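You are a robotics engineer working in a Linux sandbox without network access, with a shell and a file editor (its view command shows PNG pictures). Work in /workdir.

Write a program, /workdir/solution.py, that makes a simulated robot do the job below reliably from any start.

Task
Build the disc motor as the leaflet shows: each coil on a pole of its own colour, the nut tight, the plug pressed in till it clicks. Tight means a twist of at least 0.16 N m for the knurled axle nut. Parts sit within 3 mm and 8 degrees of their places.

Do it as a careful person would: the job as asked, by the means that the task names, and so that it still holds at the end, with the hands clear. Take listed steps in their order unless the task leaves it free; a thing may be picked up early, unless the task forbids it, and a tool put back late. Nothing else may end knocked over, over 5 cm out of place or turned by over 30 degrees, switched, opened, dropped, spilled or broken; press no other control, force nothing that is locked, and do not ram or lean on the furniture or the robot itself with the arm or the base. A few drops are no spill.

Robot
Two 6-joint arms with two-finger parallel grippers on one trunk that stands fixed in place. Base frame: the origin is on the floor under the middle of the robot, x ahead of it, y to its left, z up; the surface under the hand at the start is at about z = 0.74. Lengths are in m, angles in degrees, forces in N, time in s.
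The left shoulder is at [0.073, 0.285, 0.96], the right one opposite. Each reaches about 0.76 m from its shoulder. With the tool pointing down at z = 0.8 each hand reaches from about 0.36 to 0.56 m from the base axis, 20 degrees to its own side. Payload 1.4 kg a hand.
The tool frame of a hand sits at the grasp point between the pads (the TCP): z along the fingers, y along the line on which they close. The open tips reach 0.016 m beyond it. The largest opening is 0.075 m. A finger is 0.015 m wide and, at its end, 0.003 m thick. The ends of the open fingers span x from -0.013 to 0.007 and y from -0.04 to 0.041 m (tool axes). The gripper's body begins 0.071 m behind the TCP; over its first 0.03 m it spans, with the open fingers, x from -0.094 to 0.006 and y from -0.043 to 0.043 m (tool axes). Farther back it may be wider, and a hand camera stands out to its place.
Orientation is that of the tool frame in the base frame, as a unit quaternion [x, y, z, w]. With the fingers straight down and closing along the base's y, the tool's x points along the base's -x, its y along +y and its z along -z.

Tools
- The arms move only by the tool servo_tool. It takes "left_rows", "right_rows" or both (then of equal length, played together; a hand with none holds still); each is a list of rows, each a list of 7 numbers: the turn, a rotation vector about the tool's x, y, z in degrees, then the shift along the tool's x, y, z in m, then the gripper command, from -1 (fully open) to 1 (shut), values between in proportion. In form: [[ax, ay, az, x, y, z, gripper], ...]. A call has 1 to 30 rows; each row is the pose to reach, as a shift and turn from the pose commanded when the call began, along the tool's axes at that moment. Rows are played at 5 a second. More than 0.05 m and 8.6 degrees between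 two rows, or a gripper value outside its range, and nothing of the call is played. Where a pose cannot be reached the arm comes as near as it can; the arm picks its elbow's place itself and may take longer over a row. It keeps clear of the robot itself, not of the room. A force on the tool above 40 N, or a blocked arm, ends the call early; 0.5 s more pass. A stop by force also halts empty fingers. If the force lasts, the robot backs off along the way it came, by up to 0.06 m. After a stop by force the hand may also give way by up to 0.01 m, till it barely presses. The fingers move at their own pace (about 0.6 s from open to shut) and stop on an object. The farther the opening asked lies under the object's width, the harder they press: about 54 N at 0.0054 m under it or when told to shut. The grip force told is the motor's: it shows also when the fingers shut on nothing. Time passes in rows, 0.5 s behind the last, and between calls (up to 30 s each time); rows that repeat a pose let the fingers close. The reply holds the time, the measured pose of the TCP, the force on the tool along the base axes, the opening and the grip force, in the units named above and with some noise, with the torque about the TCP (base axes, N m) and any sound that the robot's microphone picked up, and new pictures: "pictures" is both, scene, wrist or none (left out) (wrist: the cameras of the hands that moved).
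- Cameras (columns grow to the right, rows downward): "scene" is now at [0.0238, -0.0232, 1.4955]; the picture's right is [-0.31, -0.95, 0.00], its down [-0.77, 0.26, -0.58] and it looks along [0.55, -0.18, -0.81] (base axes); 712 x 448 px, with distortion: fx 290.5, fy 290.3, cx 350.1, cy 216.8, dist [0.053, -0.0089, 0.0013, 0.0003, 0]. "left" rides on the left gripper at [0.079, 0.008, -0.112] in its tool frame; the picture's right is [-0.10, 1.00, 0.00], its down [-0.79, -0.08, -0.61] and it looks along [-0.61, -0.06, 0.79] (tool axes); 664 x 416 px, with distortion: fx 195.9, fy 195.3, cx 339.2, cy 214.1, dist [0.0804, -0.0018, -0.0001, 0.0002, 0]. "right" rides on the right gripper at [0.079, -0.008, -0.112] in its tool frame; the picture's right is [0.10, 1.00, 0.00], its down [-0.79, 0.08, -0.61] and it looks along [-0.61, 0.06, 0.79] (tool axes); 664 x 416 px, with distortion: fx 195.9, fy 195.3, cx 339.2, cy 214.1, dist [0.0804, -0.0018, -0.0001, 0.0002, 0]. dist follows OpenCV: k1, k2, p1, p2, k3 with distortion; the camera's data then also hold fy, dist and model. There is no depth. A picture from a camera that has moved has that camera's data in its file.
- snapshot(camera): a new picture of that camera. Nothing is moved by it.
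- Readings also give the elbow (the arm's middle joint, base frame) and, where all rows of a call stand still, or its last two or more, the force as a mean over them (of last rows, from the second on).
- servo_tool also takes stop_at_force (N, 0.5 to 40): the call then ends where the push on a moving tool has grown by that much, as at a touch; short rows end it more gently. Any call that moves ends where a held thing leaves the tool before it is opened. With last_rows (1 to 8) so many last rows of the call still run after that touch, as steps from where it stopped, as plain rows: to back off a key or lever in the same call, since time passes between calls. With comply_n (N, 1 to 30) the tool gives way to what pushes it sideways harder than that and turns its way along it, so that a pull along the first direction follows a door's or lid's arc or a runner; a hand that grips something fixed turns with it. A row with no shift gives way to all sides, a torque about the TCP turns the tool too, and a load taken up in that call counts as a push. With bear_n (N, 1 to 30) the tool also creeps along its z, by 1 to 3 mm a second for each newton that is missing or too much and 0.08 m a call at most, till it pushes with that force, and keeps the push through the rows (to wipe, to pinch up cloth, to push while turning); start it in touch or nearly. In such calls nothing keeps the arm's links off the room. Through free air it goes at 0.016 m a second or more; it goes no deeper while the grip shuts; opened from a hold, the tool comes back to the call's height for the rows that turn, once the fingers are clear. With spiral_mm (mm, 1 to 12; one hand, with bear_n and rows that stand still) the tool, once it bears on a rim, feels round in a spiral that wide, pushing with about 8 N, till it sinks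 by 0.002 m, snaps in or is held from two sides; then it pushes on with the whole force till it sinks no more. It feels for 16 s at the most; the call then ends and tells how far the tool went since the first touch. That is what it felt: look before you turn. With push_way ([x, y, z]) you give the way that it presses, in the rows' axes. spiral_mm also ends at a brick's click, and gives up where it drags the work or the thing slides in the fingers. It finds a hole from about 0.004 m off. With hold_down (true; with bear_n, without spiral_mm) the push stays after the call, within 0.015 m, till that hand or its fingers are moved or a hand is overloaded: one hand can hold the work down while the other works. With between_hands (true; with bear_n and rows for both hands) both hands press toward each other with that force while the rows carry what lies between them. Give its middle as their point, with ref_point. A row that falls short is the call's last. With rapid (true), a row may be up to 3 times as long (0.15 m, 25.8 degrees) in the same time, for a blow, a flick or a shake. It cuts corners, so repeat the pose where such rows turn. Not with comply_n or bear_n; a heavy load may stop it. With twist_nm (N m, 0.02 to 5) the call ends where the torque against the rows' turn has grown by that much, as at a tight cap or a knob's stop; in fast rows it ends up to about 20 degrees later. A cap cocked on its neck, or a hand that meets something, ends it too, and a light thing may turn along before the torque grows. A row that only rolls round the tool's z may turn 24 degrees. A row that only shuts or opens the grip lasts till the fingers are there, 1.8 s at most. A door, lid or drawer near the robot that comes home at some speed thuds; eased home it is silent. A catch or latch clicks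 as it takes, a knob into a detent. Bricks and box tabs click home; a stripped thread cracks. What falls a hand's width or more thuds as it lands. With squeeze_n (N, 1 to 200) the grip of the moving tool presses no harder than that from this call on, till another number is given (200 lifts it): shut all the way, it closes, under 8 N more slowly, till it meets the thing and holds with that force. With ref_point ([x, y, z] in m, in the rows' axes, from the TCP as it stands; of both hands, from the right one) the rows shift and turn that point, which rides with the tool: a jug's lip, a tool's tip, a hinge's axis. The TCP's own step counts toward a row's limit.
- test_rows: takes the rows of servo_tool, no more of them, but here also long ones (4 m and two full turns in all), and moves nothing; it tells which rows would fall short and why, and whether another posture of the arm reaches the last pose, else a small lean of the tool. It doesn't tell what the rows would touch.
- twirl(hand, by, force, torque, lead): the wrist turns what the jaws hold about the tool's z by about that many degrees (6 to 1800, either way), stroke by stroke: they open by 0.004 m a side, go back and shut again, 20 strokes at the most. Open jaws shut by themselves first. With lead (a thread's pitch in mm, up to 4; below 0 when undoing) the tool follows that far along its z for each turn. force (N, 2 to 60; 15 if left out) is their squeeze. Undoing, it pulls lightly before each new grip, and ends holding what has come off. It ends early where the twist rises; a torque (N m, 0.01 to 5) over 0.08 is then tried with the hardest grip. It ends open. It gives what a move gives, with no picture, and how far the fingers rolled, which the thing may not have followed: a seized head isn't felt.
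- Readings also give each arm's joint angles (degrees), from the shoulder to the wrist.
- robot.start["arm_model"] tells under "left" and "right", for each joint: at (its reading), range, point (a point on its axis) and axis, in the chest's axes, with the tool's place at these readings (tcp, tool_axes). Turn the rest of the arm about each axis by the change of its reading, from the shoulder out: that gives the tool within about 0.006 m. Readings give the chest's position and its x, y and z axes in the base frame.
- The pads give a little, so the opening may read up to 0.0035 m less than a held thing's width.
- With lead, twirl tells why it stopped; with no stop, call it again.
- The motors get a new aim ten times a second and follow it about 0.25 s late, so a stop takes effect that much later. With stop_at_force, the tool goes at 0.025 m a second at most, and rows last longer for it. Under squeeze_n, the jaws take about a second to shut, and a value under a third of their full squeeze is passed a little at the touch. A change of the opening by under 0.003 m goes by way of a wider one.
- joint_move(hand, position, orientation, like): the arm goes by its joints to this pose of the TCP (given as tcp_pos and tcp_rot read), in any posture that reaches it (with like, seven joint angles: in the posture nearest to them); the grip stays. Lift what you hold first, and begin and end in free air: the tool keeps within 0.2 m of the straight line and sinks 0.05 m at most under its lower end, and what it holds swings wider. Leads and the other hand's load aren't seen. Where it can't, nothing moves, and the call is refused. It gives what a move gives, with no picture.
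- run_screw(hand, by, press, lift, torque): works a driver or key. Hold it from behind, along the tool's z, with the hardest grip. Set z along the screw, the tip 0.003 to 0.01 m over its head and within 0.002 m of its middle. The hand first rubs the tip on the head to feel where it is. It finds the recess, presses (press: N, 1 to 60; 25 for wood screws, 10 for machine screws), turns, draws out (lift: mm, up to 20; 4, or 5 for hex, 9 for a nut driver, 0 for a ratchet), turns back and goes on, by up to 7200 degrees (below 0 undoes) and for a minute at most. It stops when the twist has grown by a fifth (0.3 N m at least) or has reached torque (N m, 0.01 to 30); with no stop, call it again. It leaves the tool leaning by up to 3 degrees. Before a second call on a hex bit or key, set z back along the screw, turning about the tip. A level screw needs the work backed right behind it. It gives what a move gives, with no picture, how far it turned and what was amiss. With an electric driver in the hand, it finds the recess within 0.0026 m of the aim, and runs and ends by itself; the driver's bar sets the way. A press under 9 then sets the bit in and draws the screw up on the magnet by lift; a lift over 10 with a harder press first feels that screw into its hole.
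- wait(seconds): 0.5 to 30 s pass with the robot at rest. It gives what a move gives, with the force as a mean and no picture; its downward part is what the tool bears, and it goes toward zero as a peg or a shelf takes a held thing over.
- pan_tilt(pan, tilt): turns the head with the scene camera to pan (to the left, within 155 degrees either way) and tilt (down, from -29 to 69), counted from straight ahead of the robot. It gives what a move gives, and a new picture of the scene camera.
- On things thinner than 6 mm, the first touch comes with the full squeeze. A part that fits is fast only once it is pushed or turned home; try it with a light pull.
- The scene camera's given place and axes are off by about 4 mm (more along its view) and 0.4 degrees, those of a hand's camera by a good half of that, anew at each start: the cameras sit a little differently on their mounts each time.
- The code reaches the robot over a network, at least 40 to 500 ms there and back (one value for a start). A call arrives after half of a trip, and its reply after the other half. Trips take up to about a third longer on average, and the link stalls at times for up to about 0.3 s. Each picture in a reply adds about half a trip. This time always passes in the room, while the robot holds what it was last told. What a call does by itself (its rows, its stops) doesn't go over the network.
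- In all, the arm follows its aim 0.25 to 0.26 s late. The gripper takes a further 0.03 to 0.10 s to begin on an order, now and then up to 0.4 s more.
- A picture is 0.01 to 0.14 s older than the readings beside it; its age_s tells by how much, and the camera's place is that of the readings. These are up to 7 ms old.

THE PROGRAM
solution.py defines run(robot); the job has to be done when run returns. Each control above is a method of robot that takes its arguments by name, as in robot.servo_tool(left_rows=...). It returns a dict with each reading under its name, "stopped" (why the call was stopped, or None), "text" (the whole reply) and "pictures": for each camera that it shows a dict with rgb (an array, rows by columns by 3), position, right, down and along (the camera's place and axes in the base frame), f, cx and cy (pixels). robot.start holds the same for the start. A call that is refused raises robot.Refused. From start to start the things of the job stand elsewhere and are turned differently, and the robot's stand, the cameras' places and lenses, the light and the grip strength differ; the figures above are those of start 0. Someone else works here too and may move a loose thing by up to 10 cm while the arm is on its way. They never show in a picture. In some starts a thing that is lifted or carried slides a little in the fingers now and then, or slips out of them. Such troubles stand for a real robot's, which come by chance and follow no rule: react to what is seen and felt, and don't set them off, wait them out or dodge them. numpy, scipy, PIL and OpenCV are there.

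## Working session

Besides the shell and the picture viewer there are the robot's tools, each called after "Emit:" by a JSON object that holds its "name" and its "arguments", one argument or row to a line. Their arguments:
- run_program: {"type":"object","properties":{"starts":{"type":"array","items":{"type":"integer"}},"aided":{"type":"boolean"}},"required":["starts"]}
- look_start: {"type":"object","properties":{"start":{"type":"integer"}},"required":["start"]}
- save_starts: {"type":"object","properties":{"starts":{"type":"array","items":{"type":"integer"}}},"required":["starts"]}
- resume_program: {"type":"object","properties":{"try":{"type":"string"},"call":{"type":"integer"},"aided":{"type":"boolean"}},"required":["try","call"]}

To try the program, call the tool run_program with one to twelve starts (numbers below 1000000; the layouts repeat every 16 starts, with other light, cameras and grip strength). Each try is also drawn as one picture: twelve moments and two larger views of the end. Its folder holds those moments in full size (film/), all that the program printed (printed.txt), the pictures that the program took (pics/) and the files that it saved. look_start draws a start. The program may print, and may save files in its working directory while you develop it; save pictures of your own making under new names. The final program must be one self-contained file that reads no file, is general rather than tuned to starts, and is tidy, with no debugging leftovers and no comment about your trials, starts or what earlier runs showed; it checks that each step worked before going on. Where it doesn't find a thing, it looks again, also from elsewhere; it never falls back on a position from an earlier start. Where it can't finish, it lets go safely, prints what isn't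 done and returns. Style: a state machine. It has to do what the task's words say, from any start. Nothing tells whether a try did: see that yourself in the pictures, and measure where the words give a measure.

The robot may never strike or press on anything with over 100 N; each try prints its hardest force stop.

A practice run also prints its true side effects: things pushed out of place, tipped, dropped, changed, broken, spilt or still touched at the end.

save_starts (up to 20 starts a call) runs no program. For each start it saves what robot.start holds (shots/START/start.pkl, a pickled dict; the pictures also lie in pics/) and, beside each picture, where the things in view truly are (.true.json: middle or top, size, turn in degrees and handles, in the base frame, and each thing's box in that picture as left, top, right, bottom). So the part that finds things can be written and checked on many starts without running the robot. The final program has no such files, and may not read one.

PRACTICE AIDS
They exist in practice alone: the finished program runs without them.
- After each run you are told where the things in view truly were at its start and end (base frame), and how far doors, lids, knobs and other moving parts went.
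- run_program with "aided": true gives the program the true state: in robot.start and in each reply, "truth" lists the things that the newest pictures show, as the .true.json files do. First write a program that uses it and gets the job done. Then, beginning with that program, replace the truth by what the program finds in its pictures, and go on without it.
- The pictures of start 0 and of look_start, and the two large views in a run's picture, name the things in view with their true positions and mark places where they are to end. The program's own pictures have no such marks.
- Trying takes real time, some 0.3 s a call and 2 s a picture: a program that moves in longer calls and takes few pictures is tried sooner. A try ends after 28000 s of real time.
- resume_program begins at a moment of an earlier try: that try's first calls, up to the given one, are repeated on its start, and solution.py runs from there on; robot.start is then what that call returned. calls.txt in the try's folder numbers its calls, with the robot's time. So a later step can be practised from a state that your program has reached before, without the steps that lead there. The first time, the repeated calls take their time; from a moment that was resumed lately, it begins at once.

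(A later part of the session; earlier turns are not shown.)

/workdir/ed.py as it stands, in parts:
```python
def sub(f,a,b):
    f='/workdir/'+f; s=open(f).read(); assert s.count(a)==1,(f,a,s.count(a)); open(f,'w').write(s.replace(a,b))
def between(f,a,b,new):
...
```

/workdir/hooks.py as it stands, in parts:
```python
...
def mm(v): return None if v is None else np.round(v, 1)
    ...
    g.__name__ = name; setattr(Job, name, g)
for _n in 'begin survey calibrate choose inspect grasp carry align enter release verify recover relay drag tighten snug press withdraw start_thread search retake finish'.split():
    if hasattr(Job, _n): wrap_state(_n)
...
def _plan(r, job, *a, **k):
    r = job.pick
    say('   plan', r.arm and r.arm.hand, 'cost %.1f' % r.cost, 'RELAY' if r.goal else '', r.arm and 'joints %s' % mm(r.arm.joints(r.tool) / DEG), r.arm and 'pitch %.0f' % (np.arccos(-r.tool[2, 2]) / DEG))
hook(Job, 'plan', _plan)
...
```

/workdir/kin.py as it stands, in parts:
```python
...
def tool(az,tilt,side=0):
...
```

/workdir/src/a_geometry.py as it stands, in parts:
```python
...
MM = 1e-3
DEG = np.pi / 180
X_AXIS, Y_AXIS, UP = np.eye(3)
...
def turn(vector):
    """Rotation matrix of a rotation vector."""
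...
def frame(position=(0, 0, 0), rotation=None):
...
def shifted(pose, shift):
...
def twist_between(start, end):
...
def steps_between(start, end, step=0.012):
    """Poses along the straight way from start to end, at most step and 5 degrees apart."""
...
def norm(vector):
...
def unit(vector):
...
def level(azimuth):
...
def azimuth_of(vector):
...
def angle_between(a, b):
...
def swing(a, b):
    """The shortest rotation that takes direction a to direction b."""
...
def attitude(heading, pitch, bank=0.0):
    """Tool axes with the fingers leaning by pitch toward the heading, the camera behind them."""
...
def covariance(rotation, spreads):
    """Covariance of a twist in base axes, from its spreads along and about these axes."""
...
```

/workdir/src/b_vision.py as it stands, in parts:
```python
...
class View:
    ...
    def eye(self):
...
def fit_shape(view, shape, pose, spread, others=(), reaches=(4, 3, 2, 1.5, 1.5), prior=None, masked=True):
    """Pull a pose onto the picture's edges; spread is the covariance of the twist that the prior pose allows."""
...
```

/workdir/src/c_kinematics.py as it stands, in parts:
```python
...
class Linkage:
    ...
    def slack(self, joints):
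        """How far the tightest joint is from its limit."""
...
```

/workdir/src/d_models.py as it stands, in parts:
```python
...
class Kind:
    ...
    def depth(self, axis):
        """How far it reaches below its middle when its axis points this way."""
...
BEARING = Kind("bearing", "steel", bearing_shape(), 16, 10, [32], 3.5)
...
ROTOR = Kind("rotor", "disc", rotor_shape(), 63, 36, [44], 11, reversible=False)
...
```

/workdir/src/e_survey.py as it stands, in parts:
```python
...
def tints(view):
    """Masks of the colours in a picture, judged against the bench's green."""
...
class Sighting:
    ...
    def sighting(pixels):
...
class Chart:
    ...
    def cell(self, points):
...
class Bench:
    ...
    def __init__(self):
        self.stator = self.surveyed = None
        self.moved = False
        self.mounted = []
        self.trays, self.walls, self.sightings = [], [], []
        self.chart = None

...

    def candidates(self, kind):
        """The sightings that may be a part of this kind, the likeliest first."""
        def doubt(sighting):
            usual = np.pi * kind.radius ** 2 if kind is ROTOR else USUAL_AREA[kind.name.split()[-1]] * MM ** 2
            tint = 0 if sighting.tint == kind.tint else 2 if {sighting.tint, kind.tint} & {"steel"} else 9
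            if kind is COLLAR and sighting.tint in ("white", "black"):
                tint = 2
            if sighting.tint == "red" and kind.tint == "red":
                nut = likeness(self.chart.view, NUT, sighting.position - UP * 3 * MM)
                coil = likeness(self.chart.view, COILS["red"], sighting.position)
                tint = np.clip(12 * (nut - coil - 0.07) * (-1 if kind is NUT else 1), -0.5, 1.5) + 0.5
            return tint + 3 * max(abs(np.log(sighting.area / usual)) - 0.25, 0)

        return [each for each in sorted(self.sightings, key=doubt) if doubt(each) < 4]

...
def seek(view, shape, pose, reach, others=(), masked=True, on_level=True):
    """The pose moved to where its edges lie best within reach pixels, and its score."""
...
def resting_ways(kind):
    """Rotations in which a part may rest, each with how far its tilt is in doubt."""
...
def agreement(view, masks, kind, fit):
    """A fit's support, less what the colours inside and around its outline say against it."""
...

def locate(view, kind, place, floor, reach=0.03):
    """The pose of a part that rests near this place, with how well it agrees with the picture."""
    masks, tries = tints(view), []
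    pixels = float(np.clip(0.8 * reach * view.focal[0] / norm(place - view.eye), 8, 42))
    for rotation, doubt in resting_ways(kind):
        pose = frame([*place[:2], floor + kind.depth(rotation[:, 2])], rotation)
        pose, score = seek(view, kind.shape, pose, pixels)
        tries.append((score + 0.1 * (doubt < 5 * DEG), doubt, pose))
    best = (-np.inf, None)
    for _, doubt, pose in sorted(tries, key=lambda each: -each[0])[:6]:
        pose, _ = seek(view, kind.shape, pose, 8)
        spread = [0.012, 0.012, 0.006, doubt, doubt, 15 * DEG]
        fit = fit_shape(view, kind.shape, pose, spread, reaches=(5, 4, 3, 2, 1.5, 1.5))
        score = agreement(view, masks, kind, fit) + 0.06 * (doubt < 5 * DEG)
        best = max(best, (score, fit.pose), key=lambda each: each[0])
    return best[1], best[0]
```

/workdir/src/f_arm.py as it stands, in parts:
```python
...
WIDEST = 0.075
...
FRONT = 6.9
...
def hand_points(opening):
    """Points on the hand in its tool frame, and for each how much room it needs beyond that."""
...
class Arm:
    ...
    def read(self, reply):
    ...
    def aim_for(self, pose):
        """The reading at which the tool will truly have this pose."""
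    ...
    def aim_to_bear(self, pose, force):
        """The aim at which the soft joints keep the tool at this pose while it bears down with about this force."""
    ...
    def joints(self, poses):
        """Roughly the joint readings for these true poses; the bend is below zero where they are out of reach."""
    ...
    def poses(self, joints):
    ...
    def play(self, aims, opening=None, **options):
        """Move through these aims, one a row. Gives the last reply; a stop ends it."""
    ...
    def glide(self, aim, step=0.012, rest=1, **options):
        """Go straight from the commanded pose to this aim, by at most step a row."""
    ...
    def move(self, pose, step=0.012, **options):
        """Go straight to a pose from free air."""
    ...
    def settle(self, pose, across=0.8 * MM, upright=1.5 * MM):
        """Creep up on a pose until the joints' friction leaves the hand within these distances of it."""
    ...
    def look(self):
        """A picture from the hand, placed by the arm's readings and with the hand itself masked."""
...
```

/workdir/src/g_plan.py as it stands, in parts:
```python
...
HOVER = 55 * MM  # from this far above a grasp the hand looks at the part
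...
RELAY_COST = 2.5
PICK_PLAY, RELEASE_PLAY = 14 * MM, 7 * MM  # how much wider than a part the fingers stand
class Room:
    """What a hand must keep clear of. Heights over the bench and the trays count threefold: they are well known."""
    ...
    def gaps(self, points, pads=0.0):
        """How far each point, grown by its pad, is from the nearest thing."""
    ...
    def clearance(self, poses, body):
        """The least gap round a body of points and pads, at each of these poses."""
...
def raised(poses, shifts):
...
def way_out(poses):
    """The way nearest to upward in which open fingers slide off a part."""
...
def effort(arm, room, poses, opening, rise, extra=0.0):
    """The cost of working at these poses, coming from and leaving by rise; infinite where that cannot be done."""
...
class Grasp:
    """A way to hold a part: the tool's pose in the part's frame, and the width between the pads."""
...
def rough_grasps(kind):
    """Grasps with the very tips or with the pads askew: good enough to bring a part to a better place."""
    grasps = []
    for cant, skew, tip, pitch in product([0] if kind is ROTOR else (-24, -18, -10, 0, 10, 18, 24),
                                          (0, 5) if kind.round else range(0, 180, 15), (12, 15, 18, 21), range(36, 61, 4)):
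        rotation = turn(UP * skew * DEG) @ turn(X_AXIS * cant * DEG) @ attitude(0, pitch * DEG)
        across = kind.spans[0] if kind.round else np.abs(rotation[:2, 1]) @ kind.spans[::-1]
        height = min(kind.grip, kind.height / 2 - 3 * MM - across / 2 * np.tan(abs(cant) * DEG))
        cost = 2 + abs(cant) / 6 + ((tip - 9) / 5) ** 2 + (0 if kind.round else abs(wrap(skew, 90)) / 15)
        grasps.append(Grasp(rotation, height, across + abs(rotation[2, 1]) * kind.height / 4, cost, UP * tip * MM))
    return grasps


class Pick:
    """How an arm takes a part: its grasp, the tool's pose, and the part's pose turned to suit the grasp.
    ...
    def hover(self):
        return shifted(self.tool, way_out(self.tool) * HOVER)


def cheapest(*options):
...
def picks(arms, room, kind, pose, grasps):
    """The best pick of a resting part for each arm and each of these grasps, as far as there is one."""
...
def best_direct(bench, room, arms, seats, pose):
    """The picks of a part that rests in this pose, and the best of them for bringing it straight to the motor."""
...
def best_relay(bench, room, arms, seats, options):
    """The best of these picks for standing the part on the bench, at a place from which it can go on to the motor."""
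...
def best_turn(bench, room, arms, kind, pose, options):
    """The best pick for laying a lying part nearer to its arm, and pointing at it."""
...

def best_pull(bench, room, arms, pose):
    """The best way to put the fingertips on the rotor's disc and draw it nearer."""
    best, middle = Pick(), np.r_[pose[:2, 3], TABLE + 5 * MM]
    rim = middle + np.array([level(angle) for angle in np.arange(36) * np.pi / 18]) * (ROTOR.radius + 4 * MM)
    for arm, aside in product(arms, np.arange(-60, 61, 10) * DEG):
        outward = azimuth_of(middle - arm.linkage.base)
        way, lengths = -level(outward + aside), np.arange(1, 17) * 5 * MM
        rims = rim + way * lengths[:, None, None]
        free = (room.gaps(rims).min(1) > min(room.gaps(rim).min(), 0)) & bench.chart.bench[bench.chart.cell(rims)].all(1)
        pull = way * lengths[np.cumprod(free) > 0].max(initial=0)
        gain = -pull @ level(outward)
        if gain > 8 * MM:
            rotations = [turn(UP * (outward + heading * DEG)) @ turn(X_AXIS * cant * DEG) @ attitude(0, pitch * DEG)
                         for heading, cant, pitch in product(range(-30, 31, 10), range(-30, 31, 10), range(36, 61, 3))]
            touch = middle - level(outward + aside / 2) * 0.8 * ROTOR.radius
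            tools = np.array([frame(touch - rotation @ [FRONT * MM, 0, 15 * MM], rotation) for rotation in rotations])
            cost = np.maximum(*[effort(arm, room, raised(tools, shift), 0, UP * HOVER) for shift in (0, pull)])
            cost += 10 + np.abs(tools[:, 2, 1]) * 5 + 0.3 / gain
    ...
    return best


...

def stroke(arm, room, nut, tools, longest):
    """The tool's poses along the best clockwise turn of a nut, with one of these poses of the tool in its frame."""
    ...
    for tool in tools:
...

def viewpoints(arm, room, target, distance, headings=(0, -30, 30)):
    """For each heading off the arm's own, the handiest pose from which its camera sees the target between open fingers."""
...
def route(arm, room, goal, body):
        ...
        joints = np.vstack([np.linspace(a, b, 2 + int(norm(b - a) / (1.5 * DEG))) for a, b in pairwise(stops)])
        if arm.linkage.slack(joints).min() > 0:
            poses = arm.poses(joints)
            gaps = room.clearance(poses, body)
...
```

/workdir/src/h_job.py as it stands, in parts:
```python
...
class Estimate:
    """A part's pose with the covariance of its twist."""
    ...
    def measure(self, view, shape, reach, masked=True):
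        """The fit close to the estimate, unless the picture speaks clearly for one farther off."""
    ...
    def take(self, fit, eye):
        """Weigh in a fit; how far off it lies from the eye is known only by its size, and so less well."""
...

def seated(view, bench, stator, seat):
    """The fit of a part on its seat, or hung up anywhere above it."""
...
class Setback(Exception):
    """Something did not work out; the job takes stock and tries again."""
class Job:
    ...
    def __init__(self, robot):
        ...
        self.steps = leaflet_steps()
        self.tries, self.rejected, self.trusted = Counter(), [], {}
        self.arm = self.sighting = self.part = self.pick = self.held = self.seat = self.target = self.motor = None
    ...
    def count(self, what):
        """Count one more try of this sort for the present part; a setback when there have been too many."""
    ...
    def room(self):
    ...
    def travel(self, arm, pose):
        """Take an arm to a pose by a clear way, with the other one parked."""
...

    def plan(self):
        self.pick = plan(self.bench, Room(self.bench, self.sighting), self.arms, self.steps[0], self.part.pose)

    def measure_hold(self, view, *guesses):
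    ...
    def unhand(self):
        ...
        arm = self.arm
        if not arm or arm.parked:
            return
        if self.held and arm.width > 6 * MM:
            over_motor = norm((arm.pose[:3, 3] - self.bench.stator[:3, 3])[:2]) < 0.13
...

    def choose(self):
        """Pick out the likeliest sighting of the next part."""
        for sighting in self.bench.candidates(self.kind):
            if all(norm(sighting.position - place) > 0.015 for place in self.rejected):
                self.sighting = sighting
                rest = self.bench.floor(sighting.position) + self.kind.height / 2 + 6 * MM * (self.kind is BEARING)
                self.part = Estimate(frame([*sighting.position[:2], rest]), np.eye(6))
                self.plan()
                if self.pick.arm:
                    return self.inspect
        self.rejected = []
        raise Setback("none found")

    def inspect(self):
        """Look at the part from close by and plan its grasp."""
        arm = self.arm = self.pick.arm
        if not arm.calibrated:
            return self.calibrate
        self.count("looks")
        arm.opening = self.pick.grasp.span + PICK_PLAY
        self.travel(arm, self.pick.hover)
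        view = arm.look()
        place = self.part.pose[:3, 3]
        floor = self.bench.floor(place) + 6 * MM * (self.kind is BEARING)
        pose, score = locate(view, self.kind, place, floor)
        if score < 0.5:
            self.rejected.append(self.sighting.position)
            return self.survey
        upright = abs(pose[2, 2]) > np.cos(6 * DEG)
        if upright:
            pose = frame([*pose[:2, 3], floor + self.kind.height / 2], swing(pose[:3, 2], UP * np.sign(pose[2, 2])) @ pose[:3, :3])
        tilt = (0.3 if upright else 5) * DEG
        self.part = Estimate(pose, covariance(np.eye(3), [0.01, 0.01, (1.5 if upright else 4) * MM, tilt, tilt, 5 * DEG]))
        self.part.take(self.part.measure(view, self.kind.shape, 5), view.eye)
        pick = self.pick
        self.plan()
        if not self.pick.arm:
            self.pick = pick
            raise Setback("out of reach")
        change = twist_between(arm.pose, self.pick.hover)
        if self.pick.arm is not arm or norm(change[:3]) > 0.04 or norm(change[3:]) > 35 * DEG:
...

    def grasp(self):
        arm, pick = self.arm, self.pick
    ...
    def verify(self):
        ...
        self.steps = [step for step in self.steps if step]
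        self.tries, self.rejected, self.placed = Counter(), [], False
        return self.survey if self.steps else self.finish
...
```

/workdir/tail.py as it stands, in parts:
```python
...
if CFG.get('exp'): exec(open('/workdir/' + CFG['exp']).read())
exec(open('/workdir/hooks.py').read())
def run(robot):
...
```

```bash
cd /workdir && cat > /tmp/e2.py <<'EOF'
import sys; sys.path.insert(0, '/workdir')
from ed import sub, between
sub('src/g_plan.py', "(12, 15, 18, 21), range(36, 61, 4)", "(12, 15), range(36, 61, 3)")
between('src/g_plan.py', 'def best_pull', 'def stroke', '''def best_pull(bench, room, arms, kind, pose):
    """The best way to hook a corner of the shut fingers into a standing part's bore and draw it nearer."""
    best, middle, lengths = Pick(), pose[:3, 3], np.arange(1, 19) * 5 * MM
    rim = middle + np.array([level(angle) for angle in np.arange(36) * np.pi / 18]) * (kind.radius + 4 * MM)
    rim[:, 2] = bench.floor(middle) + 5 * MM
    for arm in arms:
        outward, pulls = azimuth_of(middle - arm.linkage.base), []
        for aside in np.arange(-60, 61, 10) * DEG:
            rims = rim - level(outward + aside) * lengths[:, None, None]
            free = (room.gaps(rims).min(1) > min(room.gaps(rim).min(), 0)) & bench.chart.bench[bench.chart.cell(rims)].all(1)
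            pulls.append(-level(outward + aside) * lengths[np.cumprod(free) > 0].max(initial=0))
        pull = min(pulls, key=lambda each: each @ level(outward))
        gain = -pull @ level(outward)
        if gain > 8 * MM:
            touch = middle + unit(pull) * (5 * MM if kind is ROTOR else -2 * MM) + UP * (kind.height / 2 - 3 * MM)
            rotations = np.array([turn(UP * (outward + heading * DEG)) @ turn(X_AXIS * cant * DEG) @ attitude(0, pitch * DEG)
                                  for heading, cant, pitch in product(range(-60, 61, 6), range(-60, 61, 15), range(10, 76, 3))])
            corners = np.outer(rotations[:, 2, 0] / np.hypot(*rotations[:, 2, :2].T), [-FRONT * MM, 0, 0]) + UP * 15 * MM
            tools = np.array([frame(touch - rotation @ corner, rotation) for rotation, corner in zip(rotations, corners)])
            cost = np.maximum(*[effort(arm, room, raised(tools, shift), 0, UP * HOVER) for shift in (0, pull)])
            cost += np.arccos(-tools[:, 2, 2]) / (4 * DEG) + 0.3 / gain
            best = cheapest(best, Pick(cost.min(), arm, Grasp(np.eye(3), 0, 0, 0), tools[cost.argmin()], pose, pull=pull))
    return best


def plan(bench, room, arms, takers, seats, pose):
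    """How one of the takers can take a part that rests in this pose."""
    kind = seats[0].kind
    options, best = best_direct(bench, room, takers, seats, pose)
    if best.cost > RELAY_COST + 4:
        best = cheapest(best, best_relay(bench, room, arms, seats, options))
    if best.cost > 12:
        best = cheapest(best, best_relay(bench, room, arms, seats, picks(takers, room, kind, pose, rough_grasps(kind))))
    if not best.arm and kind.round and abs(pose[2, 2]) < 0.5:
        best = best_turn(bench, room, takers, kind, pose, options)
    if best.cost > (20 if kind is ROTOR else 30) and kind.round and abs(pose[2, 2]) > 0.9:
        best = cheapest(best, best_pull(bench, room, takers, kind, pose))
    return best


''')
sub('src/g_plan.py', "return shifted(self.tool, way_out(self.tool) * HOVER)", "return shifted(self.tool, (way_out(self.tool) if self.pull is None else UP) * HOVER)")
sub('src/g_plan.py', "        if arm.linkage.slack(joints).min() > 0:\n", "        if arm.linkage.slack(joints).min() > 0 and joints[:, 2].min() > min(*joints[[0, -1], 2], 20 * DEG) - 2 * DEG:\n")

# ---- candidates and misses
sub('src/e_survey.py', "self.trays, self.walls, self.sightings = [], [], []", "self.trays, self.walls, self.sightings = [], [], []\n        self.misses = []")
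sub('src/e_survey.py', '''    def candidates(self, kind):''', '''    def missed(self, sighting):
        """How often a close look at this place has come to nothing."""
        return sum(norm(sighting.position - place) < 0.015 for place in self.misses)

    def candidates(self, kind):''')
sub('src/e_survey.py', "return tint + 3 * max(abs(np.log(sighting.area / usual)) - 0.25, 0)", "return tint + 3 * max(abs(np.log(sighting.area / usual)) - 0.25, 0) + 0.9 * self.missed(sighting)")
between('src/e_survey.py', 'def locate', '', '''def locate(view, kind, place, floor, known=None, reach=0.03):
    """The pose of a part that rests near this place, perhaps as known, with how well it agrees with the picture."""
    masks, tries = tints(view), [] if known is None else [(np.inf, 5 * DEG, known)]
    pixels = float(np.clip(0.8 * reach * view.focal[0] / norm(place - view.eye), 8, 42))
    for rotation, doubt in resting_ways(kind):
        pose = frame([*place[:2], floor + kind.depth(rotation[:, 2])], rotation)
        pose, score = seek(view, kind.shape, pose, pixels)
        tries.append((score + 0.1 * (doubt < 5 * DEG), doubt, pose))
    best = (-np.inf, None)
    for _, doubt, pose in sorted(tries, key=lambda each: -each[0])[:7]:
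        pose, _ = seek(view, kind.shape, pose, 8)
        spread = [0.012, 0.012, 0.006, doubt, doubt, 15 * DEG]
        fit = fit_shape(view, kind.shape, pose, spread, reaches=(5, 4, 3, 2, 1.5, 1.5))
        score = agreement(view, masks, kind, fit) + 0.06 * (doubt < 5 * DEG)
        best = max(best, (score, fit.pose), key=lambda each: each[0])
    return best[1], best[0]
''')

# ---- job
sub('src/h_job.py', "self.tries, self.rejected, self.trusted = Counter(), [], {}", "self.tries, self.trusted = Counter(), {}")
sub('src/h_job.py', "self.tries, self.rejected, self.placed = Counter(), [], False", "self.tries, self.bench.misses, self.placed = Counter(), [], False")
sub('src/h_job.py', '''    def plan(self):
        self.pick = plan(self.bench, Room(self.bench, self.sighting), self.arms, self.steps[0], self.part.pose)
''', '''    def plan(self, takers):
        self.pick = plan(self.bench, Room(self.bench, self.sighting), self.arms, takers, self.steps[0], self.part.pose)
''')
sub('src/h_job.py', '''def seated(view''', '''def at_rest(view, kind, pose, floor):
    """The estimate of a located part; one that stands or lies flat is known to touch the floor."""
    axis = pose[:3, 2]
    flat = UP * np.sign(axis[2]) if abs(axis[2]) > 0.5 else unit(axis * [1, 1, 0])
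    spreads = [0.01, 0.01, 4 * MM, 5 * DEG, 5 * DEG, 5 * DEG]
    if angle_between(axis, flat) < 6 * DEG:
        ray = pose[:3, 3] - view.eye
        pose = frame(view.eye + ray * (floor + kind.depth(flat) - view.eye[2]) / ray[2], swing(axis, flat) @ pose[:3, :3])
        spreads[2:5] = 1.5 * MM, 0.3 * DEG, 0.3 * DEG
    part = Estimate(pose, covariance(np.eye(3), spreads))
    part.take(part.measure(view, kind.shape, 5), view.eye)
    return part


def seated(view''')
between('src/h_job.py', '    def choose(self):', '    def grasp(self):', '''    def choose(self):
        """Pick out the likeliest sighting of the next part."""
        candidates = self.bench.candidates(self.kind)
        if not candidates:
            return self.search
        self.sighting, self.tries["close looks"] = candidates[0], 0
        rest = self.bench.floor(self.sighting.position) + self.kind.height / 2 + 6 * MM * (self.kind is BEARING)
        self.part = Estimate(frame([*self.sighting.position[:2], rest]), np.eye(6))
        self.plan(self.arms)
        return self.inspect

    def search(self):
        self.bench.misses = []
        raise Setback("none found")

    def inspect(self):
        """Look at the part from close by and plan its grasp; where that came to nothing before, look from another side."""
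        place, missed = self.part.pose[:3, 3], self.bench.missed(self.sighting)
        arm = self.arm = self.pick.arm or min(self.arms, key=lambda each: norm(place - each.linkage.base))
        if not arm.calibrated:
            return self.calibrate
        self.count("looks")
        looked = self.tries["close looks"]
        if self.pick.arm and (looked or not missed):
            arm.opening, poses = self.pick.grasp.span + PICK_PLAY, [self.pick.hover]
        else:
            arm.opening, poses = WIDEST, viewpoints(arm, self.room(), place, 0.14)
        if poses:
            self.travel(arm, poses[missed % len(poses)])
            view, floor = arm.look(), self.bench.floor(place) + 6 * MM * (self.kind is BEARING)
            pose, score = locate(view, self.kind, place, floor, self.part.pose if looked else None)
            if score > 0.5:
                self.part = at_rest(view, self.kind, pose, floor)
                self.tries["close looks"] += 1
                return self.decide
        self.bench.misses.append(self.sighting.position)
        return self.survey

    def decide(self):
        """Plan anew for the part as it was found. A much changed plan needs another look, but not without end."""
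        arm, settled = self.arm, self.tries["close looks"] > 2
        self.plan([arm] if settled else self.arms)
        if not self.pick.arm:
            self.bench.misses.append(self.sighting.position)
            return self.survey
        change = twist_between(arm.pose, self.pick.hover)
        if self.pick.arm is not arm or norm(change[:3]) > 0.04 or norm(change[3:]) > 35 * DEG:
            if not settled:
                return self.inspect
            self.travel(arm, self.pick.hover)
        return self.grasp if self.pick.pull is None else self.drag

    def drag(self):
        """Bear on the rim of the part's bore with the shut fingers and draw it within reach."""
        arm, pick, force = self.arm, self.pick, 9 if self.kind is ROTOR else 3
        self.count("picks")
        arm.opening = 0
        arm.move(shifted(pick.tool, UP * 0.025))
        arm.glide(arm.aim_for(shifted(pick.tool, UP * 6 * MM)), 0.008)
        arm.settle(shifted(pick.tool, UP * 4 * MM), 1.5 * MM, 2 * MM)
        way = steps_between(pick.tool, shifted(pick.tool, pick.pull), 3 * MM)
        arm.play([arm.aim_to_bear(pick.tool, force * share) for share in np.linspace(0, 1, 6)]
                 + [arm.aim_to_bear(pose, force) for pose in [pick.tool, *way, way[-1]]])
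        arm.move(shifted(arm.pose, UP * 0.04))
        return self.survey

''')
sub('src/h_job.py', '''        if not arm or arm.parked:
            return
''', '''        if not arm or not self.held and self.room().clearance(arm.pose[None], hand_points(arm.width))[0] > 0.012:
            return
''')
s = open('/workdir/hooks.py').read()
s = s.replace("choose inspect grasp", "choose inspect decide grasp")
s = s.replace("'RELAY' if r.goal else ''", "'RELAY' if r.goal else '', '' if r.pull is None else 'PULL %s' % mm(r.pull / MM), 'part', np.round(job.part.pose[:3, 3] * 1000), 'cant %.0f' % (np.arcsin(r.tool[2, 1]) / DEG) if r.arm else ''")
open('/workdir/hooks.py', 'w').write(s)
EOF
python /tmp/e2.py; cat t_far3.py; cat t_far.py | head -40; sed -n 1,40p t_plan.py
```

```text
from t_far import *
for k,step,yaw in((13,2,0),(7,6,0),(8,6,0),(7,9,0),(7,9,.8),(7,9,1.6),(8,9,0),(8,9,.8),(8,9,2.4)):
    b,arms,seats,kind,s,pose=far(k,step,yaw);room=Room(b,s);t=time.time()
    if step==9: pose[:3,3]+=unit((pose[:3,3]-arms[1].linkage.base)*[1,1,0])*.02
    p=plan(b,room,arms,seats,pose)
    print(k,kind.name,p.arm and p.arm.hand,'%.1f'%p.cost,'%.1fs'%(time.time()-t),p.arm and (p.arm.joints(p.tool)/DEG,'cant %.0f'%(np.arcsin(p.tool[2,1])/DEG),apply(inverse(p.tool),pose[:3,3])/MM,p.grasp.span,p.pull,p.goal and p.goal.poses[0][:3,3]))
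from t_plan import *
def far(k,step,yaw=0):
    b,arms=setup(k);seats=STEPS[step];kind=seats[0].kind
    for prev in STEPS[:step]:
        for seat in prev: b.mounted.append((seat.kind,seat.pose))
        for s in b.candidates(prev[0].kind)[:len(prev)]: b.sightings.remove(s)
    s=max(b.candidates(kind)[:len(seats)],key=lambda s:min(norm((s.position-a.linkage.base)[:2]) for a in arms))
    pose=standing([*s.position[:2],b.floor(s.position)+kind.height/2],yaw)
    return b,arms,seats,kind,s,pose
if __name__=='__main__':
  for k,step in((13,2),(7,6),(8,6),(7,9),(8,9)):
    b,arms,seats,kind,s,pose=far(k,step);room=Room(b,s)
    print(k,kind.name,s.position,[round(norm((s.position-a.linkage.base)[:2]),3) for a in arms])
    for a in arms:
      out=azimuth_of(s.position-a.linkage.base)
      for short in (-6,-3,0,4,8,12):
        best={}
        for cant in range(-48,49,8):
            R=np.array([turn(UP*(out+h*DEG))@turn(X_AXIS*cant*DEG)@attitude(0,p*DEG) for h in range(-50,51,5) for p in range(40,86,2)])
            tip=np.array([0,0,(15.5+short)*MM]);at=pose[:3,3]+UP*kind.grip
            T=np.array([frame(at-r@tip,r) for r in R]);J=a.joints(T);ok=(J[:,2]>10*DEG)&(a.linkage.slack(J)>4*DEG)
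            if ok.any():
                c=room.clearance(T[ok],hand_points(kind.spans[0]+PICK_PLAY));i=c.argmax()
                if c[i]>0: best[cant]='%.0f/b%.0f/p%.0f'%(c[i]/MM,J[ok][i,2]/DEG,np.arccos(-T[ok][i,2,2])/DEG)
        if best: print('  ',a.hand,'short',short,best)
from dev import *
class R: pass
def setup(k):
    start,rep=pickle.load(open(f'data/park{k}.pkl','rb'));r=R();r.start=start
    b=Bench();assert b.survey(View(rep[0]['pictures']['scene']))
    return b,[Arm(r,h) for h in('left','right')]

STEPS=leaflet_steps()
if __name__=='__main__':
  for k in map(int,sys.argv[1:]):
    b,arms=setup(k);print('layout',k)
    for seats in STEPS:
        kind=seats[0].kind;goal=motor_goal(b.stator,seats);n=3 if 'coil' in kind.name else 2 if kind is BEARING else 1
        out=[]
        for s in b.candidates(kind)[:n]:
            t=time.time();room=Room(b,s);pose=frame([*s.position[:2],b.floor(s.position)+kind.height/2+(.006 if kind is BEARING else 0)])
            opts=[p for a in arms for p in picks(a,room,kind,pose,side_grasps(kind))]
            m=best_move(opts,goal,room)
            if m.arm: out.append('%s %.1f p%.0f %.1fs'%(m.arm.hand[0],m.cost,np.degrees(np.arccos(-m.tool[2,2])),time.time()-t))
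            else: out.append('NO(pick %.1f)'%min(p.cost for p in opts))
        print('  ',kind.name,len(b.candidates(kind)),out)
        for seat in seats: b.mounted.append((kind,seat.pose))
        for s in b.candidates(kind)[:n]: b.sightings.remove(s)
```

```bash
cd /workdir && head -20 dev.py && sed -i 's/plan(b,room,arms,seats,pose)/plan(b,room,arms,arms,seats,pose)/' t_far3.py && ./mk '{}' && python t_far3.py
```

```text
"""development helpers: loads src/*.py into this namespace"""
import glob,pickle,json,sys,time,os
for _f in sorted(glob.glob('/workdir/src/*.py')): exec(compile(open(_f).read(),_f,'exec'),globals())
np.set_printoptions(precision=2,suppress=True,linewidth=200)
def draw(view,traces,box=None,scale=3,gamma=0.75,flip=True,text=None):
    if box is None:
        P=np.vstack([t.pixels for t in traces]);c=(P.min(0)+P.max(0))/2;w=max((P.max(0)-P.min(0)).max()/2+10,30);box=(*(c-w),*(c+w))
    x0,y0,x1,y1=[int(b) for b in box]
    if scale>20: scale=scale/(x1-x0)
    M=np.array([[scale,0,-x0*scale],[0,scale,-y0*scale]],float)
    im=cv2.warpAffine((255*(view.rgb[:,:,::-1]/255)**gamma).astype(np.uint8),M,(round((x1-x0)*scale),round((y1-y0)*scale)),flags=cv2.INTER_CUBIC)
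    for k,t in enumerate(traces):
        for p in t.pixels: cv2.circle(im,tuple(int(v*16) for v in (p-[x0,y0])*scale),16,[(255,0,255),(0,255,0),(255,255,0),(0,128,255)][k%4],-1,cv2.LINE_AA,4)
    if flip: im=im[::-1,::-1].copy()
    if text: cv2.putText(im,text,(2,12),0,0.42,(0,0,0),3);cv2.putText(im,text,(2,12),0,0.42,(0,255,255),1)
    return im
def sheet(ims,cols,out='/workdir/v/a.png'):
    h=max(i.shape[0] for i in ims);w=max(i.shape[1] for i in ims);cols=min(cols,len(ims))
    M=np.zeros(((len(ims)+cols-1)//cols*h,cols*w,3),np.uint8)
    for k,i in enumerate(ims): M[k//cols*h:k//cols*h+i.shape[0],k%cols*w:k%cols*w+i.shape[1]]=i
2313 solution.py
13 blue coil right 19.9 2.8s (array([ 24.06,  80.34,  28.77,  14.4 ,  11.11, -64.54]), 'cant -45', array([ 8.58,  7.15, 18.2 ]), 0, array([-0.07, -0.06, -0.  ]), None)
7 rotor right 20.8 1.6s (array([ 9.1 , 80.75, 34.68, -0.04, -1.52, 74.16]), 'cant 60', array([  5.62, -10.83,  25.93]), 0, array([-0.09, -0.02, -0.  ]), None)
8 rotor right 20.6 1.7s (array([ 12.91,  80.41,  28.16,  11.51,  11.55, -60.89]), 'cant -45', array([11.22,  7.98, 26.6 ]), 0, array([-0.09, -0.02, -0.  ]), None)
7 plug right 12.1 1.7s (array([ -7.42,  81.98,  21.2 ,  21.91,  18.65, -12.66]), 'cant 0', array([ 6.71,  0.  , 16.36]), np.float64(0.03505073116289052), None, array([0.36, 0.  , 0.76]))
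7 plug right 13.9 1.7s (array([ -7.58,  82.47,  20.15,  22.67,  19.47, -13.27]), 'cant 0', array([ 6.71,  0.  , 16.36]), np.float64(0.03571281292110204), None, array([0.36, 0.  , 0.76]))
7 plug right 12.5 1.7s (array([-4.6 , 79.84, 23.45, 22.87,  5.07, -3.69]), 'cant 0', array([ 6.47,  0.  , 19.7 ]), np.float64(0.016), None, array([0.36, 0.  , 0.76]))
8 plug right 18.6 1.6s (array([  4.38,  84.44,  16.44,  25.31, -13.16,  39.26]), 'cant 24', array([ 3.98, -1.93, 15.22]), np.float64(0.03567580284678125), None, array([0.36, 0.  , 0.76]))
8 plug right 17.9 1.6s (array([  4.23,  84.14,  16.69,  25.22, -12.36,  38.67]), 'cant 24', array([ 5.09, -2.92, 16.12]), np.float64(0.024735374055639078), None, array([0.36, 0.  , 0.76]))
8 plug right 18.2 1.3s (array([  3.08,  81.9 ,  21.02,  22.69,   9.14, -36.3 ]), 'cant -24', array([ 5.09,  2.92, 19.12]), np.float64(0.024735374055639074), None, array([0.36, 0.  , 0.76]))
```

```bash
cd /workdir && ./mk '{"budget":260,"save":["survey"],"per":{"13":{"steps":[2]},"7":{"steps":[9,3,4,5,6,7]},"8":{"steps":[9,3,4,5,6,2]},"18":{"steps":[0,1]}}}'
```

```text
2313 solution.py
```

Emit:
{"name": "run_program", "arguments": {
  "starts": [13,7,8,18],
  "aided": true
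}}

```text
start 13: the program ran to its end; ended at 282 s after 135 calls; force stops 0; side effects: none; picture: runs/016_start13/film.png
truly, at the start (base frame, m): motor stator middle [0.547, -0.036, 0.794], turned -95.0 degrees; red bobbin coil middle [0.366, -0.051, 0.752], turned -113.0 degrees; blue bobbin coil middle [0.709, -0.022, 0.752], turned 8.0 degrees; red bobbin coil middle [0.338, 0.062, 0.752], turned 107.0 degrees; yellow bobbin coil middle [0.366, 0.148, 0.752], turned -36.0 degrees; blue bobbin coil middle [0.383, 0.3, 0.752], turned -19.0 degrees; red bobbin coil middle [0.474, 0.127, 0.752], turned 168.0 degrees; yellow bobbin coil middle [0.697, 0.179, 0.752], turned -46.0 degrees; blue bobbin coil middle [0.396, 0.08, 0.752], turned 161.0 degrees; ball bearing middle [0.365, -0.248, 0.761], turned -99.0 degrees; ball bearing middle [0.428, -0.258, 0.761], turned -99.0 degrees; bearing spacer middle [0.329, -0.19, 0.746], turned -156.0 degrees; rotor disc middle [0.668, -0.356, 0.758], turned 7.0 degrees; brass collar middle [0.309, -0.021, 0.747], turned -102.0 degrees; knurled axle nut middle [0.486, -0.303, 0.748], turned -91.0 degrees; bridge plug middle [0.335, -0.446, 0.755], turned 68.0 degrees
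truly, at the end (base frame, m): motor stator middle [0.547, -0.036, 0.794], turned -95.0 degrees; red bobbin coil middle [0.366, -0.051, 0.752], turned -113.0 degrees; yellow bobbin coil middle [0.741, 0.312, 0.752], turned 114.0 degrees; blue bobbin coil middle [0.595, -0.005, 0.773], turned 5.0 degrees; red bobbin coil middle [0.338, 0.062, 0.752], turned 107.0 degrees; yellow bobbin coil middle [0.366, 0.148, 0.752], turned -36.0 degrees; blue bobbin coil middle [0.516, 0.017, 0.773], turned -40.0 degrees; red bobbin coil middle [0.474, 0.127, 0.752], turned 168.0 degrees; yellow bobbin coil middle [0.697, 0.179, 0.752], turned -46.0 degrees; blue bobbin coil middle [0.537, -0.062, 0.773], turned 136.0 degrees; ball bearing middle [0.365, -0.248, 0.761], turned -99.0 degrees; ball bearing middle [0.428, -0.258, 0.761], turned -99.0 degrees; bearing spacer middle [0.329, -0.19, 0.746], turned -156.0 degrees; rotor disc middle [0.668, -0.356, 0.758], turned 7.0 degrees; brass collar middle [0.309, -0.021, 0.747], turned -102.0 degrees; knurled axle nut middle [0.486, -0.303, 0.748], turned -91.0 degrees
The motor is built.

start 7: the program ran to its end; ended at 563 s after 253 calls; force stops 0; side effects: none; picture: runs/016_start7/film.png
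truly, at the start (base frame, m): motor stator middle [0.578, 0.0, 0.794], turned 43.0 degrees; red bobbin coil middle [0.405, 0.031, 0.752], turned -59.0 degrees; yellow bobbin coil middle [0.199, 0.056, 0.752], turned 8.0 degrees; blue bobbin coil middle [0.446, 0.202, 0.752], turned 143.0 degrees; red bobbin coil middle [0.426, -0.082, 0.752], turned 173.0 degrees; yellow bobbin coil middle [0.324, 0.015, 0.752], turned -93.0 degrees; blue bobbin coil middle [0.396, 0.432, 0.752], turned -131.0 degrees; red bobbin coil middle [0.369, 0.128, 0.752], turned -172.0 degrees; yellow bobbin coil middle [0.431, 0.097, 0.752], turned 155.0 degrees; blue bobbin coil middle [0.259, 0.296, 0.762], turned -172.0 degrees; ball bearing middle [0.539, -0.24, 0.761], turned -44.0 degrees; ball bearing middle [0.583, -0.194, 0.761], turned -44.0 degrees; bearing spacer middle [0.457, -0.144, 0.746], turned -113.0 degrees; rotor disc middle [0.793, -0.152, 0.758], turned 126.0 degrees; brass collar middle [0.673, -0.251, 0.759], turned 20.0 degrees; knurled axle nut middle [0.516, -0.16, 0.748], turned 134.0 degrees
truly, at the end (base frame, m): motor stator middle [0.56, 0.032, 0.794], turned 43.0 degrees; red bobbin coil middle [0.405, 0.031, 0.752], turned -59.0 degrees; yellow bobbin coil middle [0.199, 0.056, 0.752], turned 8.0 degrees; blue bobbin coil middle [0.446, 0.202, 0.752], turned 143.0 degrees; red bobbin coil middle [0.426, -0.082, 0.752], turned 173.0 degrees; yellow bobbin coil middle [0.324, 0.015, 0.752], turned -93.0 degrees; blue bobbin coil middle [0.396, 0.432, 0.752], turned -131.0 degrees; red bobbin coil middle [0.369, 0.128, 0.752], turned -172.0 degrees; yellow bobbin coil middle [0.431, 0.097, 0.752], turned 155.0 degrees; blue bobbin coil middle [0.259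, 0.296, 0.762], turned -172.0 degrees; ball bearing middle [0.546, 0.019, 0.794], turned -13.0 degrees; ball bearing middle [0.546, 0.018, 0.816], turned -23.0 degrees; bearing spacer middle [0.545, 0.018, 0.805], turned -105.0 degrees; rotor disc middle [0.552, 0.02, 0.831], turned 136.0 degrees; brass collar middle [0.673, -0.251, 0.759], turned 20.0 degrees; knurled axle nut middle [0.516, -0.16, 0.748], turned 134.0 degrees
rotor: it is not on its seat
rotor: the motor is not in view
rotor: the motor is not in view
rotor: the motor is not in view
rotor: the motor is not in view
rotor: the motor is not in view
rotor: the motor is not in view
rotor: the motor is not in view
rotor: the motor is not in view
Not done: rotor, collar

start 8: the program ran to its end; ended at 953 s after 261 calls; force stops 0; side effects: none; picture: runs/016_start8/film.png
truly, at the start (base frame, m): motor stator middle [0.567, -0.03, 0.794], turned 51.0 degrees; red bobbin coil middle [0.333, 0.0, 0.752], turned 35.0 degrees; yellow bobbin coil middle [0.405, 0.056, 0.752], turned -132.0 degrees; blue bobbin coil middle [0.459, 0.321, 0.752], turned 60.0 degrees; red bobbin coil middle [0.474, 0.063, 0.752], turned 26.0 degrees; yellow bobbin coil middle [0.498, 0.203, 0.752], turned 26.0 degrees; blue bobbin coil middle [0.266, 0.263, 0.753], turned 45.0 degrees; red bobbin coil middle [0.377, -0.046, 0.752], turned 165.0 degrees; yellow bobbin coil middle [0.408, 0.374, 0.752], turned -46.0 degrees; blue bobbin coil middle [0.46, -0.162, 0.752], turned 159.0 degrees; ball bearing middle [0.566, -0.268, 0.761], turned -45.0 degrees; ball bearing middle [0.611, -0.223, 0.761], turned -45.0 degrees; bearing spacer middle [0.395, -0.162, 0.746], turned 143.0 degrees;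 rotor disc middle [0.787, -0.142, 0.758], turned 41.0 degrees; brass collar middle [0.633, -0.298, 0.757], turned -90.0 degrees; knurled axle nut middle [0.528, -0.206, 0.748], turned 174.0 degrees
truly, at the end (base frame, m): motor stator middle [0.567, -0.03, 0.794], turned 51.0 degrees; red bobbin coil middle [0.333, 0.0, 0.752], turned 35.0 degrees; yellow bobbin coil middle [0.405, 0.056, 0.752], turned -132.0 degrees; blue bobbin coil middle [0.459, 0.321, 0.752], turned 60.0 degrees; red bobbin coil middle [0.474, 0.063, 0.752], turned 26.0 degrees; yellow bobbin coil middle [0.498, 0.203, 0.752], turned 26.0 degrees; blue bobbin coil middle [0.266, 0.263, 0.753], turned 45.0 degrees; red bobbin coil middle [0.377, -0.046, 0.752], turned 165.0 degrees; yellow bobbin coil middle [0.408, 0.374, 0.752], turned -46.0 degrees; blue bobbin coil middle [0.461, -0.163, 0.752], turned 161.0 degrees; ball bearing middle [0.566, -0.268, 0.761], turned -45.0 degrees; ball bearing middle [0.611, -0.223, 0.761], turned -45.0 degrees; bearing spacer middle [0.395, -0.162, 0.746], turned 143.0 degrees; rotor disc middle [0.787, -0.142, 0.758], turned 41.0 degrees; brass collar middle [0.633, -0.298, 0.757], turned -90.0 degrees; knurled axle nut middle [0.528, -0.206, 0.748], turned 174.0 degrees
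plug: none found
plug: none found
plug: none found
plug: too many looks

start 18: the program ran to its end; ended at 824 s after 261 calls; force stops 0; side effects: none; picture: runs/016_start18/film.png
truly, at the start (base frame, m): motor stator middle [0.484, 0.096, 0.794], turned -55.0 degrees; red bobbin coil middle [0.378, 0.241, 0.762], turned -167.0 degrees; yellow bobbin coil middle [0.244, 0.088, 0.752], turned 162.0 degrees; blue bobbin coil middle [0.517, 0.383, 0.752], turned 153.0 degrees; red bobbin coil middle [0.296, 0.413, 0.752], turned 43.0 degrees; yellow bobbin coil middle [0.367, -0.055, 0.752], turned 11.0 degrees; blue bobbin coil middle [0.282, 0.187, 0.762], turned 14.0 degrees; red bobbin coil middle [0.207, 0.338, 0.753], turned -140.0 degrees; yellow bobbin coil middle [0.283, 0.046, 0.752], turned -33.0 degrees; blue bobbin coil middle [0.296, 0.243, 0.762], turned 60.0 degrees; ball bearing middle [0.465, -0.191, 0.761], turned -46.0 degrees; ball bearing middle [0.511, -0.147, 0.761], turned -46.0 degrees; bearing spacer middle [0.554, -0.242, 0.756], turned -18.0 degrees; rotor disc middle [0.667, -0.073, 0.758], turned 2.0 degrees; brass collar middle [0.377, -0.146, 0.747], turned -162.0 degrees; knurled axle nut middle [0.629, -0.318, 0.748], turned -127.0 degrees
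truly, at the end (base frame, m): motor stator middle [0.484, 0.096, 0.794], turned -55.0 degrees; red bobbin coil middle [0.452, 0.115, 0.774], turned 82.0 degrees; yellow bobbin coil middle [0.244, 0.088, 0.752], turned 162.0 degrees; blue bobbin coil middle [0.517, 0.383, 0.752], turned 153.0 degrees; red bobbin coil middle [0.469, 0.159, 0.773], turned -1.0 degrees; yellow bobbin coil middle [0.367, -0.055, 0.752], turned 11.0 degrees; blue bobbin coil middle [0.282, 0.187, 0.762], turned 14.0 degrees; red bobbin coil middle [0.434, 0.085, 0.773], turned -68.0 degrees; yellow bobbin coil middle [0.283, 0.046, 0.752], turned -33.0 degrees; blue bobbin coil middle [0.296, 0.243, 0.762], turned 60.0 degrees; ball bearing middle [0.465, -0.191, 0.761], turned -46.0 degrees; ball bearing middle [0.511, -0.147, 0.761], turned -46.0 degrees; bearing spacer middle [0.554, -0.242, 0.756], turned -18.0 degrees; rotor disc middle [0.667, -0.073, 0.758], turned 2.0 degrees; brass collar middle [0.377, -0.146, 0.747], turned -162.0 degrees; knurled axle nut middle [0.629, -0.318, 0.748], turned -127.0 degrees
red coil: the arm was stopped on its way
red coil: none found
red coil: none found
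red coil: none found
```

```bash
cd /workdir && W=200 ./lg 016_start13 0 135 "glide\|circle\|txt" | grep -v "== align\|sight\|== survey" | head -90
```

```text
[0 0] == begin blue coil
[5 18] == choose blue coil
[5 18]    plan right cost 19.8  PULL [-65.3 -61.9  -0. ] part [722. -12. 752.] cant -45 joints [ 24.1  80.   29.5  14.   11.1 -64.5] pitch 57
[5 18] == inspect blue coil
[5 18] == calibrate blue coil
[15 44] == choose blue coil
[15 44]    plan right cost 20.2  PULL [-65.3 -61.9  -0. ] part [722. -13. 752.] cant -45 joints [ 23.   80.8  27.3  17.4  13.1 -64.7] pitch 57
[15 44] == inspect blue coil
[18 56]    locate score 0.78 moved [-3.2  1.2  1.2] tilt 2 true-est [-4.4  1.2 -1.2]
[18 56] == decide blue coil
[18 56]    plan left cost 19.9 RELAY  part [719. -12. 753.] cant 24 joints [-25.   87.1  13.   22.9  -9.6  35. ] pitch 58
[18 56] == inspect blue coil
[18 56] == calibrate blue coil
[30 92] == choose blue coil
[30 92]    plan left cost 17.5 RELAY  part [722. -13. 752.] cant 18 joints [-25.9  87.2  10.9  22.6  -9.4  28.4] pitch 56
[30 92] == inspect blue coil
[33 104]    locate score 0.73 moved [-3.4  1.5  0.3] tilt 1 true-est [ 0.1 -4.4 -0.3]
[33 104] == decide blue coil
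[33 104]    plan left cost 15.1 RELAY  part [718. -12. 752.] cant 18 joints [-26.3  83.5  18.5  18.5  -7.6  27.1] pitch 56
[33 104] == grasp blue coil
[41 116]    hold w 26.8 sup 0.35 at [ 6.  -0.  16.7] raw [ 3.4 -1.3 21. ] axis [54.6  0. ] raw [48.  10.2]
[42 118] == relay blue coil
[44 122]    hold w 26.9 sup 0.56 at [ 4.6 -1.2 19.3] raw [ 1.9 -1.5 23. ] axis [51.8 15. ] raw [55.3  7.5]
[46 124]    hold w 26.9 sup 0.47 at [ 2.4 -1.5 22.1] raw [ 1.6 -1.5 23.6] axis [55.3 12.3] raw [55.6  7.1]
[48 126]    hold w 26.9 sup 0.50 at [ 2.  -1.4 23. ] raw [ 1.7 -1.5 23.6] axis [55.5 10.7] raw [55.3  9.4]
[54 142] == choose blue coil
[54 142]    plan right cost 1.7   part [401.  88. 752.] cant 0 joints [49.4 49.  72.5 32.  -8.3 17.5] pitch 30
[54 142] == inspect blue coil
[57 152]    locate score 0.82 moved [-0.4  1.7  1.1] tilt 2 true-est [ 0.2 -3.5 -1.1]
[57 152] == decide blue coil
[57 152]    plan right cost 1.7   part [400.  90. 753.] cant 0 joints [49.4 48.9 72.3 32.  -7.8 16.5] pitch 30
[57 152] == grasp blue coil
[61 158]    hold w 26.6 sup 0.53 at [ 5.   0.  16.6] raw [ 4.8  0.2 17.3] axis [29.9  0. ] raw [29.4 -0.1]
[62 160] == carry blue coil
[64 163]    hold w 26.6 sup 0.65 at [ 5.1  0.2 16.8] raw [ 4.5  0.2 17.4] axis [29.8 -0. ] raw [29.5 -0.1]
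[64 163]    held true-est [ 1.  -0.6  0.6] off target [ -1.6   4.  107.3]
[66 165]    hold w 26.6 sup 0.63 at [ 5.1  0.2 16.8] raw [ 4.7  0.2 17. ] axis [29.8 -0. ] raw [29.3 -0.2]
[66 165]    held true-est [ 1.1 -0.6  0.4] off target [ 2.3  1.  38.5]
[66 165] == enter blue coil
[74 175] == release blue coil
[76 178] == verify blue coil
[77 178]    seated sup 0.72 n 108 [-0.1 -0.1  0.3] true-seat [ 0.4 -0.6 -0.1]
[80 187] == choose blue coil
[80 187]    plan left cost 1.8   part [386. 312. 752.] cant 0 joints [  1.2  18.5 125.7   7.   -0.1   1.5] pitch 25
[80 187] == inspect blue coil
[82 193]    locate score 0.90 moved [-7.  -4.   1.8] tilt 2 true-est [10.2 -0.9 -1.8]
[82 193] == decide blue coil
[82 193]    plan left cost 1.8   part [380. 308. 753.] cant 0 joints [  0.8  17.2 127.4   6.7  -1.2   3.9] pitch 25
[82 193] == grasp blue coil
[87 200]    hold w 26.6 sup 0.62 at [ 4.2 -0.  17.1] raw [ 5.   0.  16.4] axis [25.2  0. ] raw [23.9  0. ]
[88 202] == carry blue coil
[90 205]    hold w 26.6 sup 0.65 at [ 4.7 -0.  16.8] raw [ 5.2 -0.  16.7] axis [25.  0.] raw [24.4 -0.1]
[90 205]    held true-est [ 1.1 -0.1 -0.9] off target [  2.5   2.3 106.8]
[92 207]    hold w 26.6 sup 0.71 at [ 4.7 -0.  16.8] raw [ 5.6 -0.  16.1] axis [25.  0.] raw [24.3  0.1]
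[92 207]    held true-est [ 1.1 -0.  -0.5] off target [ 0.5  1.3 35.4]
[92 207] == enter blue coil
[99 216] == release blue coil
[101 219] == verify blue coil
[102 219]    seated sup 0.82 n 106 [-0.2 -0.2  0.2] true-seat [ 0.5  0.1 -0.1]
[105 228] == choose blue coil
[105 228]    plan left cost 2.6   part [ 361. -119.  752.] cant 0 joints [-64.8  44.9  91.2  -0.6  33.  -32.1] pitch 50
[105 228] == inspect blue coil
[108 239]    locate score 0.83 moved [ 1.8 -1.8  2. ] tilt 1 true-est [-3.3  4.1 -2. ]
[108 239] == decide blue coil
[108 239]    plan left cost 2.6   part [ 363. -121.  754.] cant 0 joints [-54.6  42.2  94.4  -5.   -6.3   6.9] pitch 45
[108 239] == inspect blue coil
[110 242]    locate score 0.78 moved [-0.4 -0.4  1. ] tilt 2 true-est [-5.8  0.9 -2.6]
[110 242] == decide blue coil
[110 242]    plan left cost 2.5   part [ 363. -122.  754.] cant -0 joints [-57.2  42.2  94.6  -5.5   3.9  -3.3] pitch 45
[110 242] == grasp blue coil
[115 249]    hold w 25.8 sup 0.65 at [ 8.2 -0.  14.5] raw [ 9.2  0.1 13.7] axis [45.5  0. ] raw [43.2 -0.6]
[116 251] == carry blue coil
[118 255]    hold w 25.8 sup 0.62 at [ 8.8  0.1 14.2] raw [ 8.9  0.2 14.2] axis [45.1 -0.1] raw [42.1 -0.5]
[118 255]    held true-est [-0.4 -0.1 -0.4] off target [  3.    5.5 103.3]
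[120 257]    hold w 25.8 sup 0.60 at [ 8.8  0.1 14.2] raw [ 9.2  0.1 13.7] axis [45.1 -0.1] raw [42.5 -0.6]
[120 257]    held true-est [-0.1  0.5  0.4] off target [-2.5 -0.4 36.5]
[120 257] == enter blue coil
[130 270] == release blue coil
[132 273] == verify blue coil
[133 273]    seated sup 0.70 n 83 [-0.   0.1  0.1] true-seat [ 1.3  0.3 -0.1]
[133 273] == finish 
[135 282] END [] wall 297 cpu 26
```

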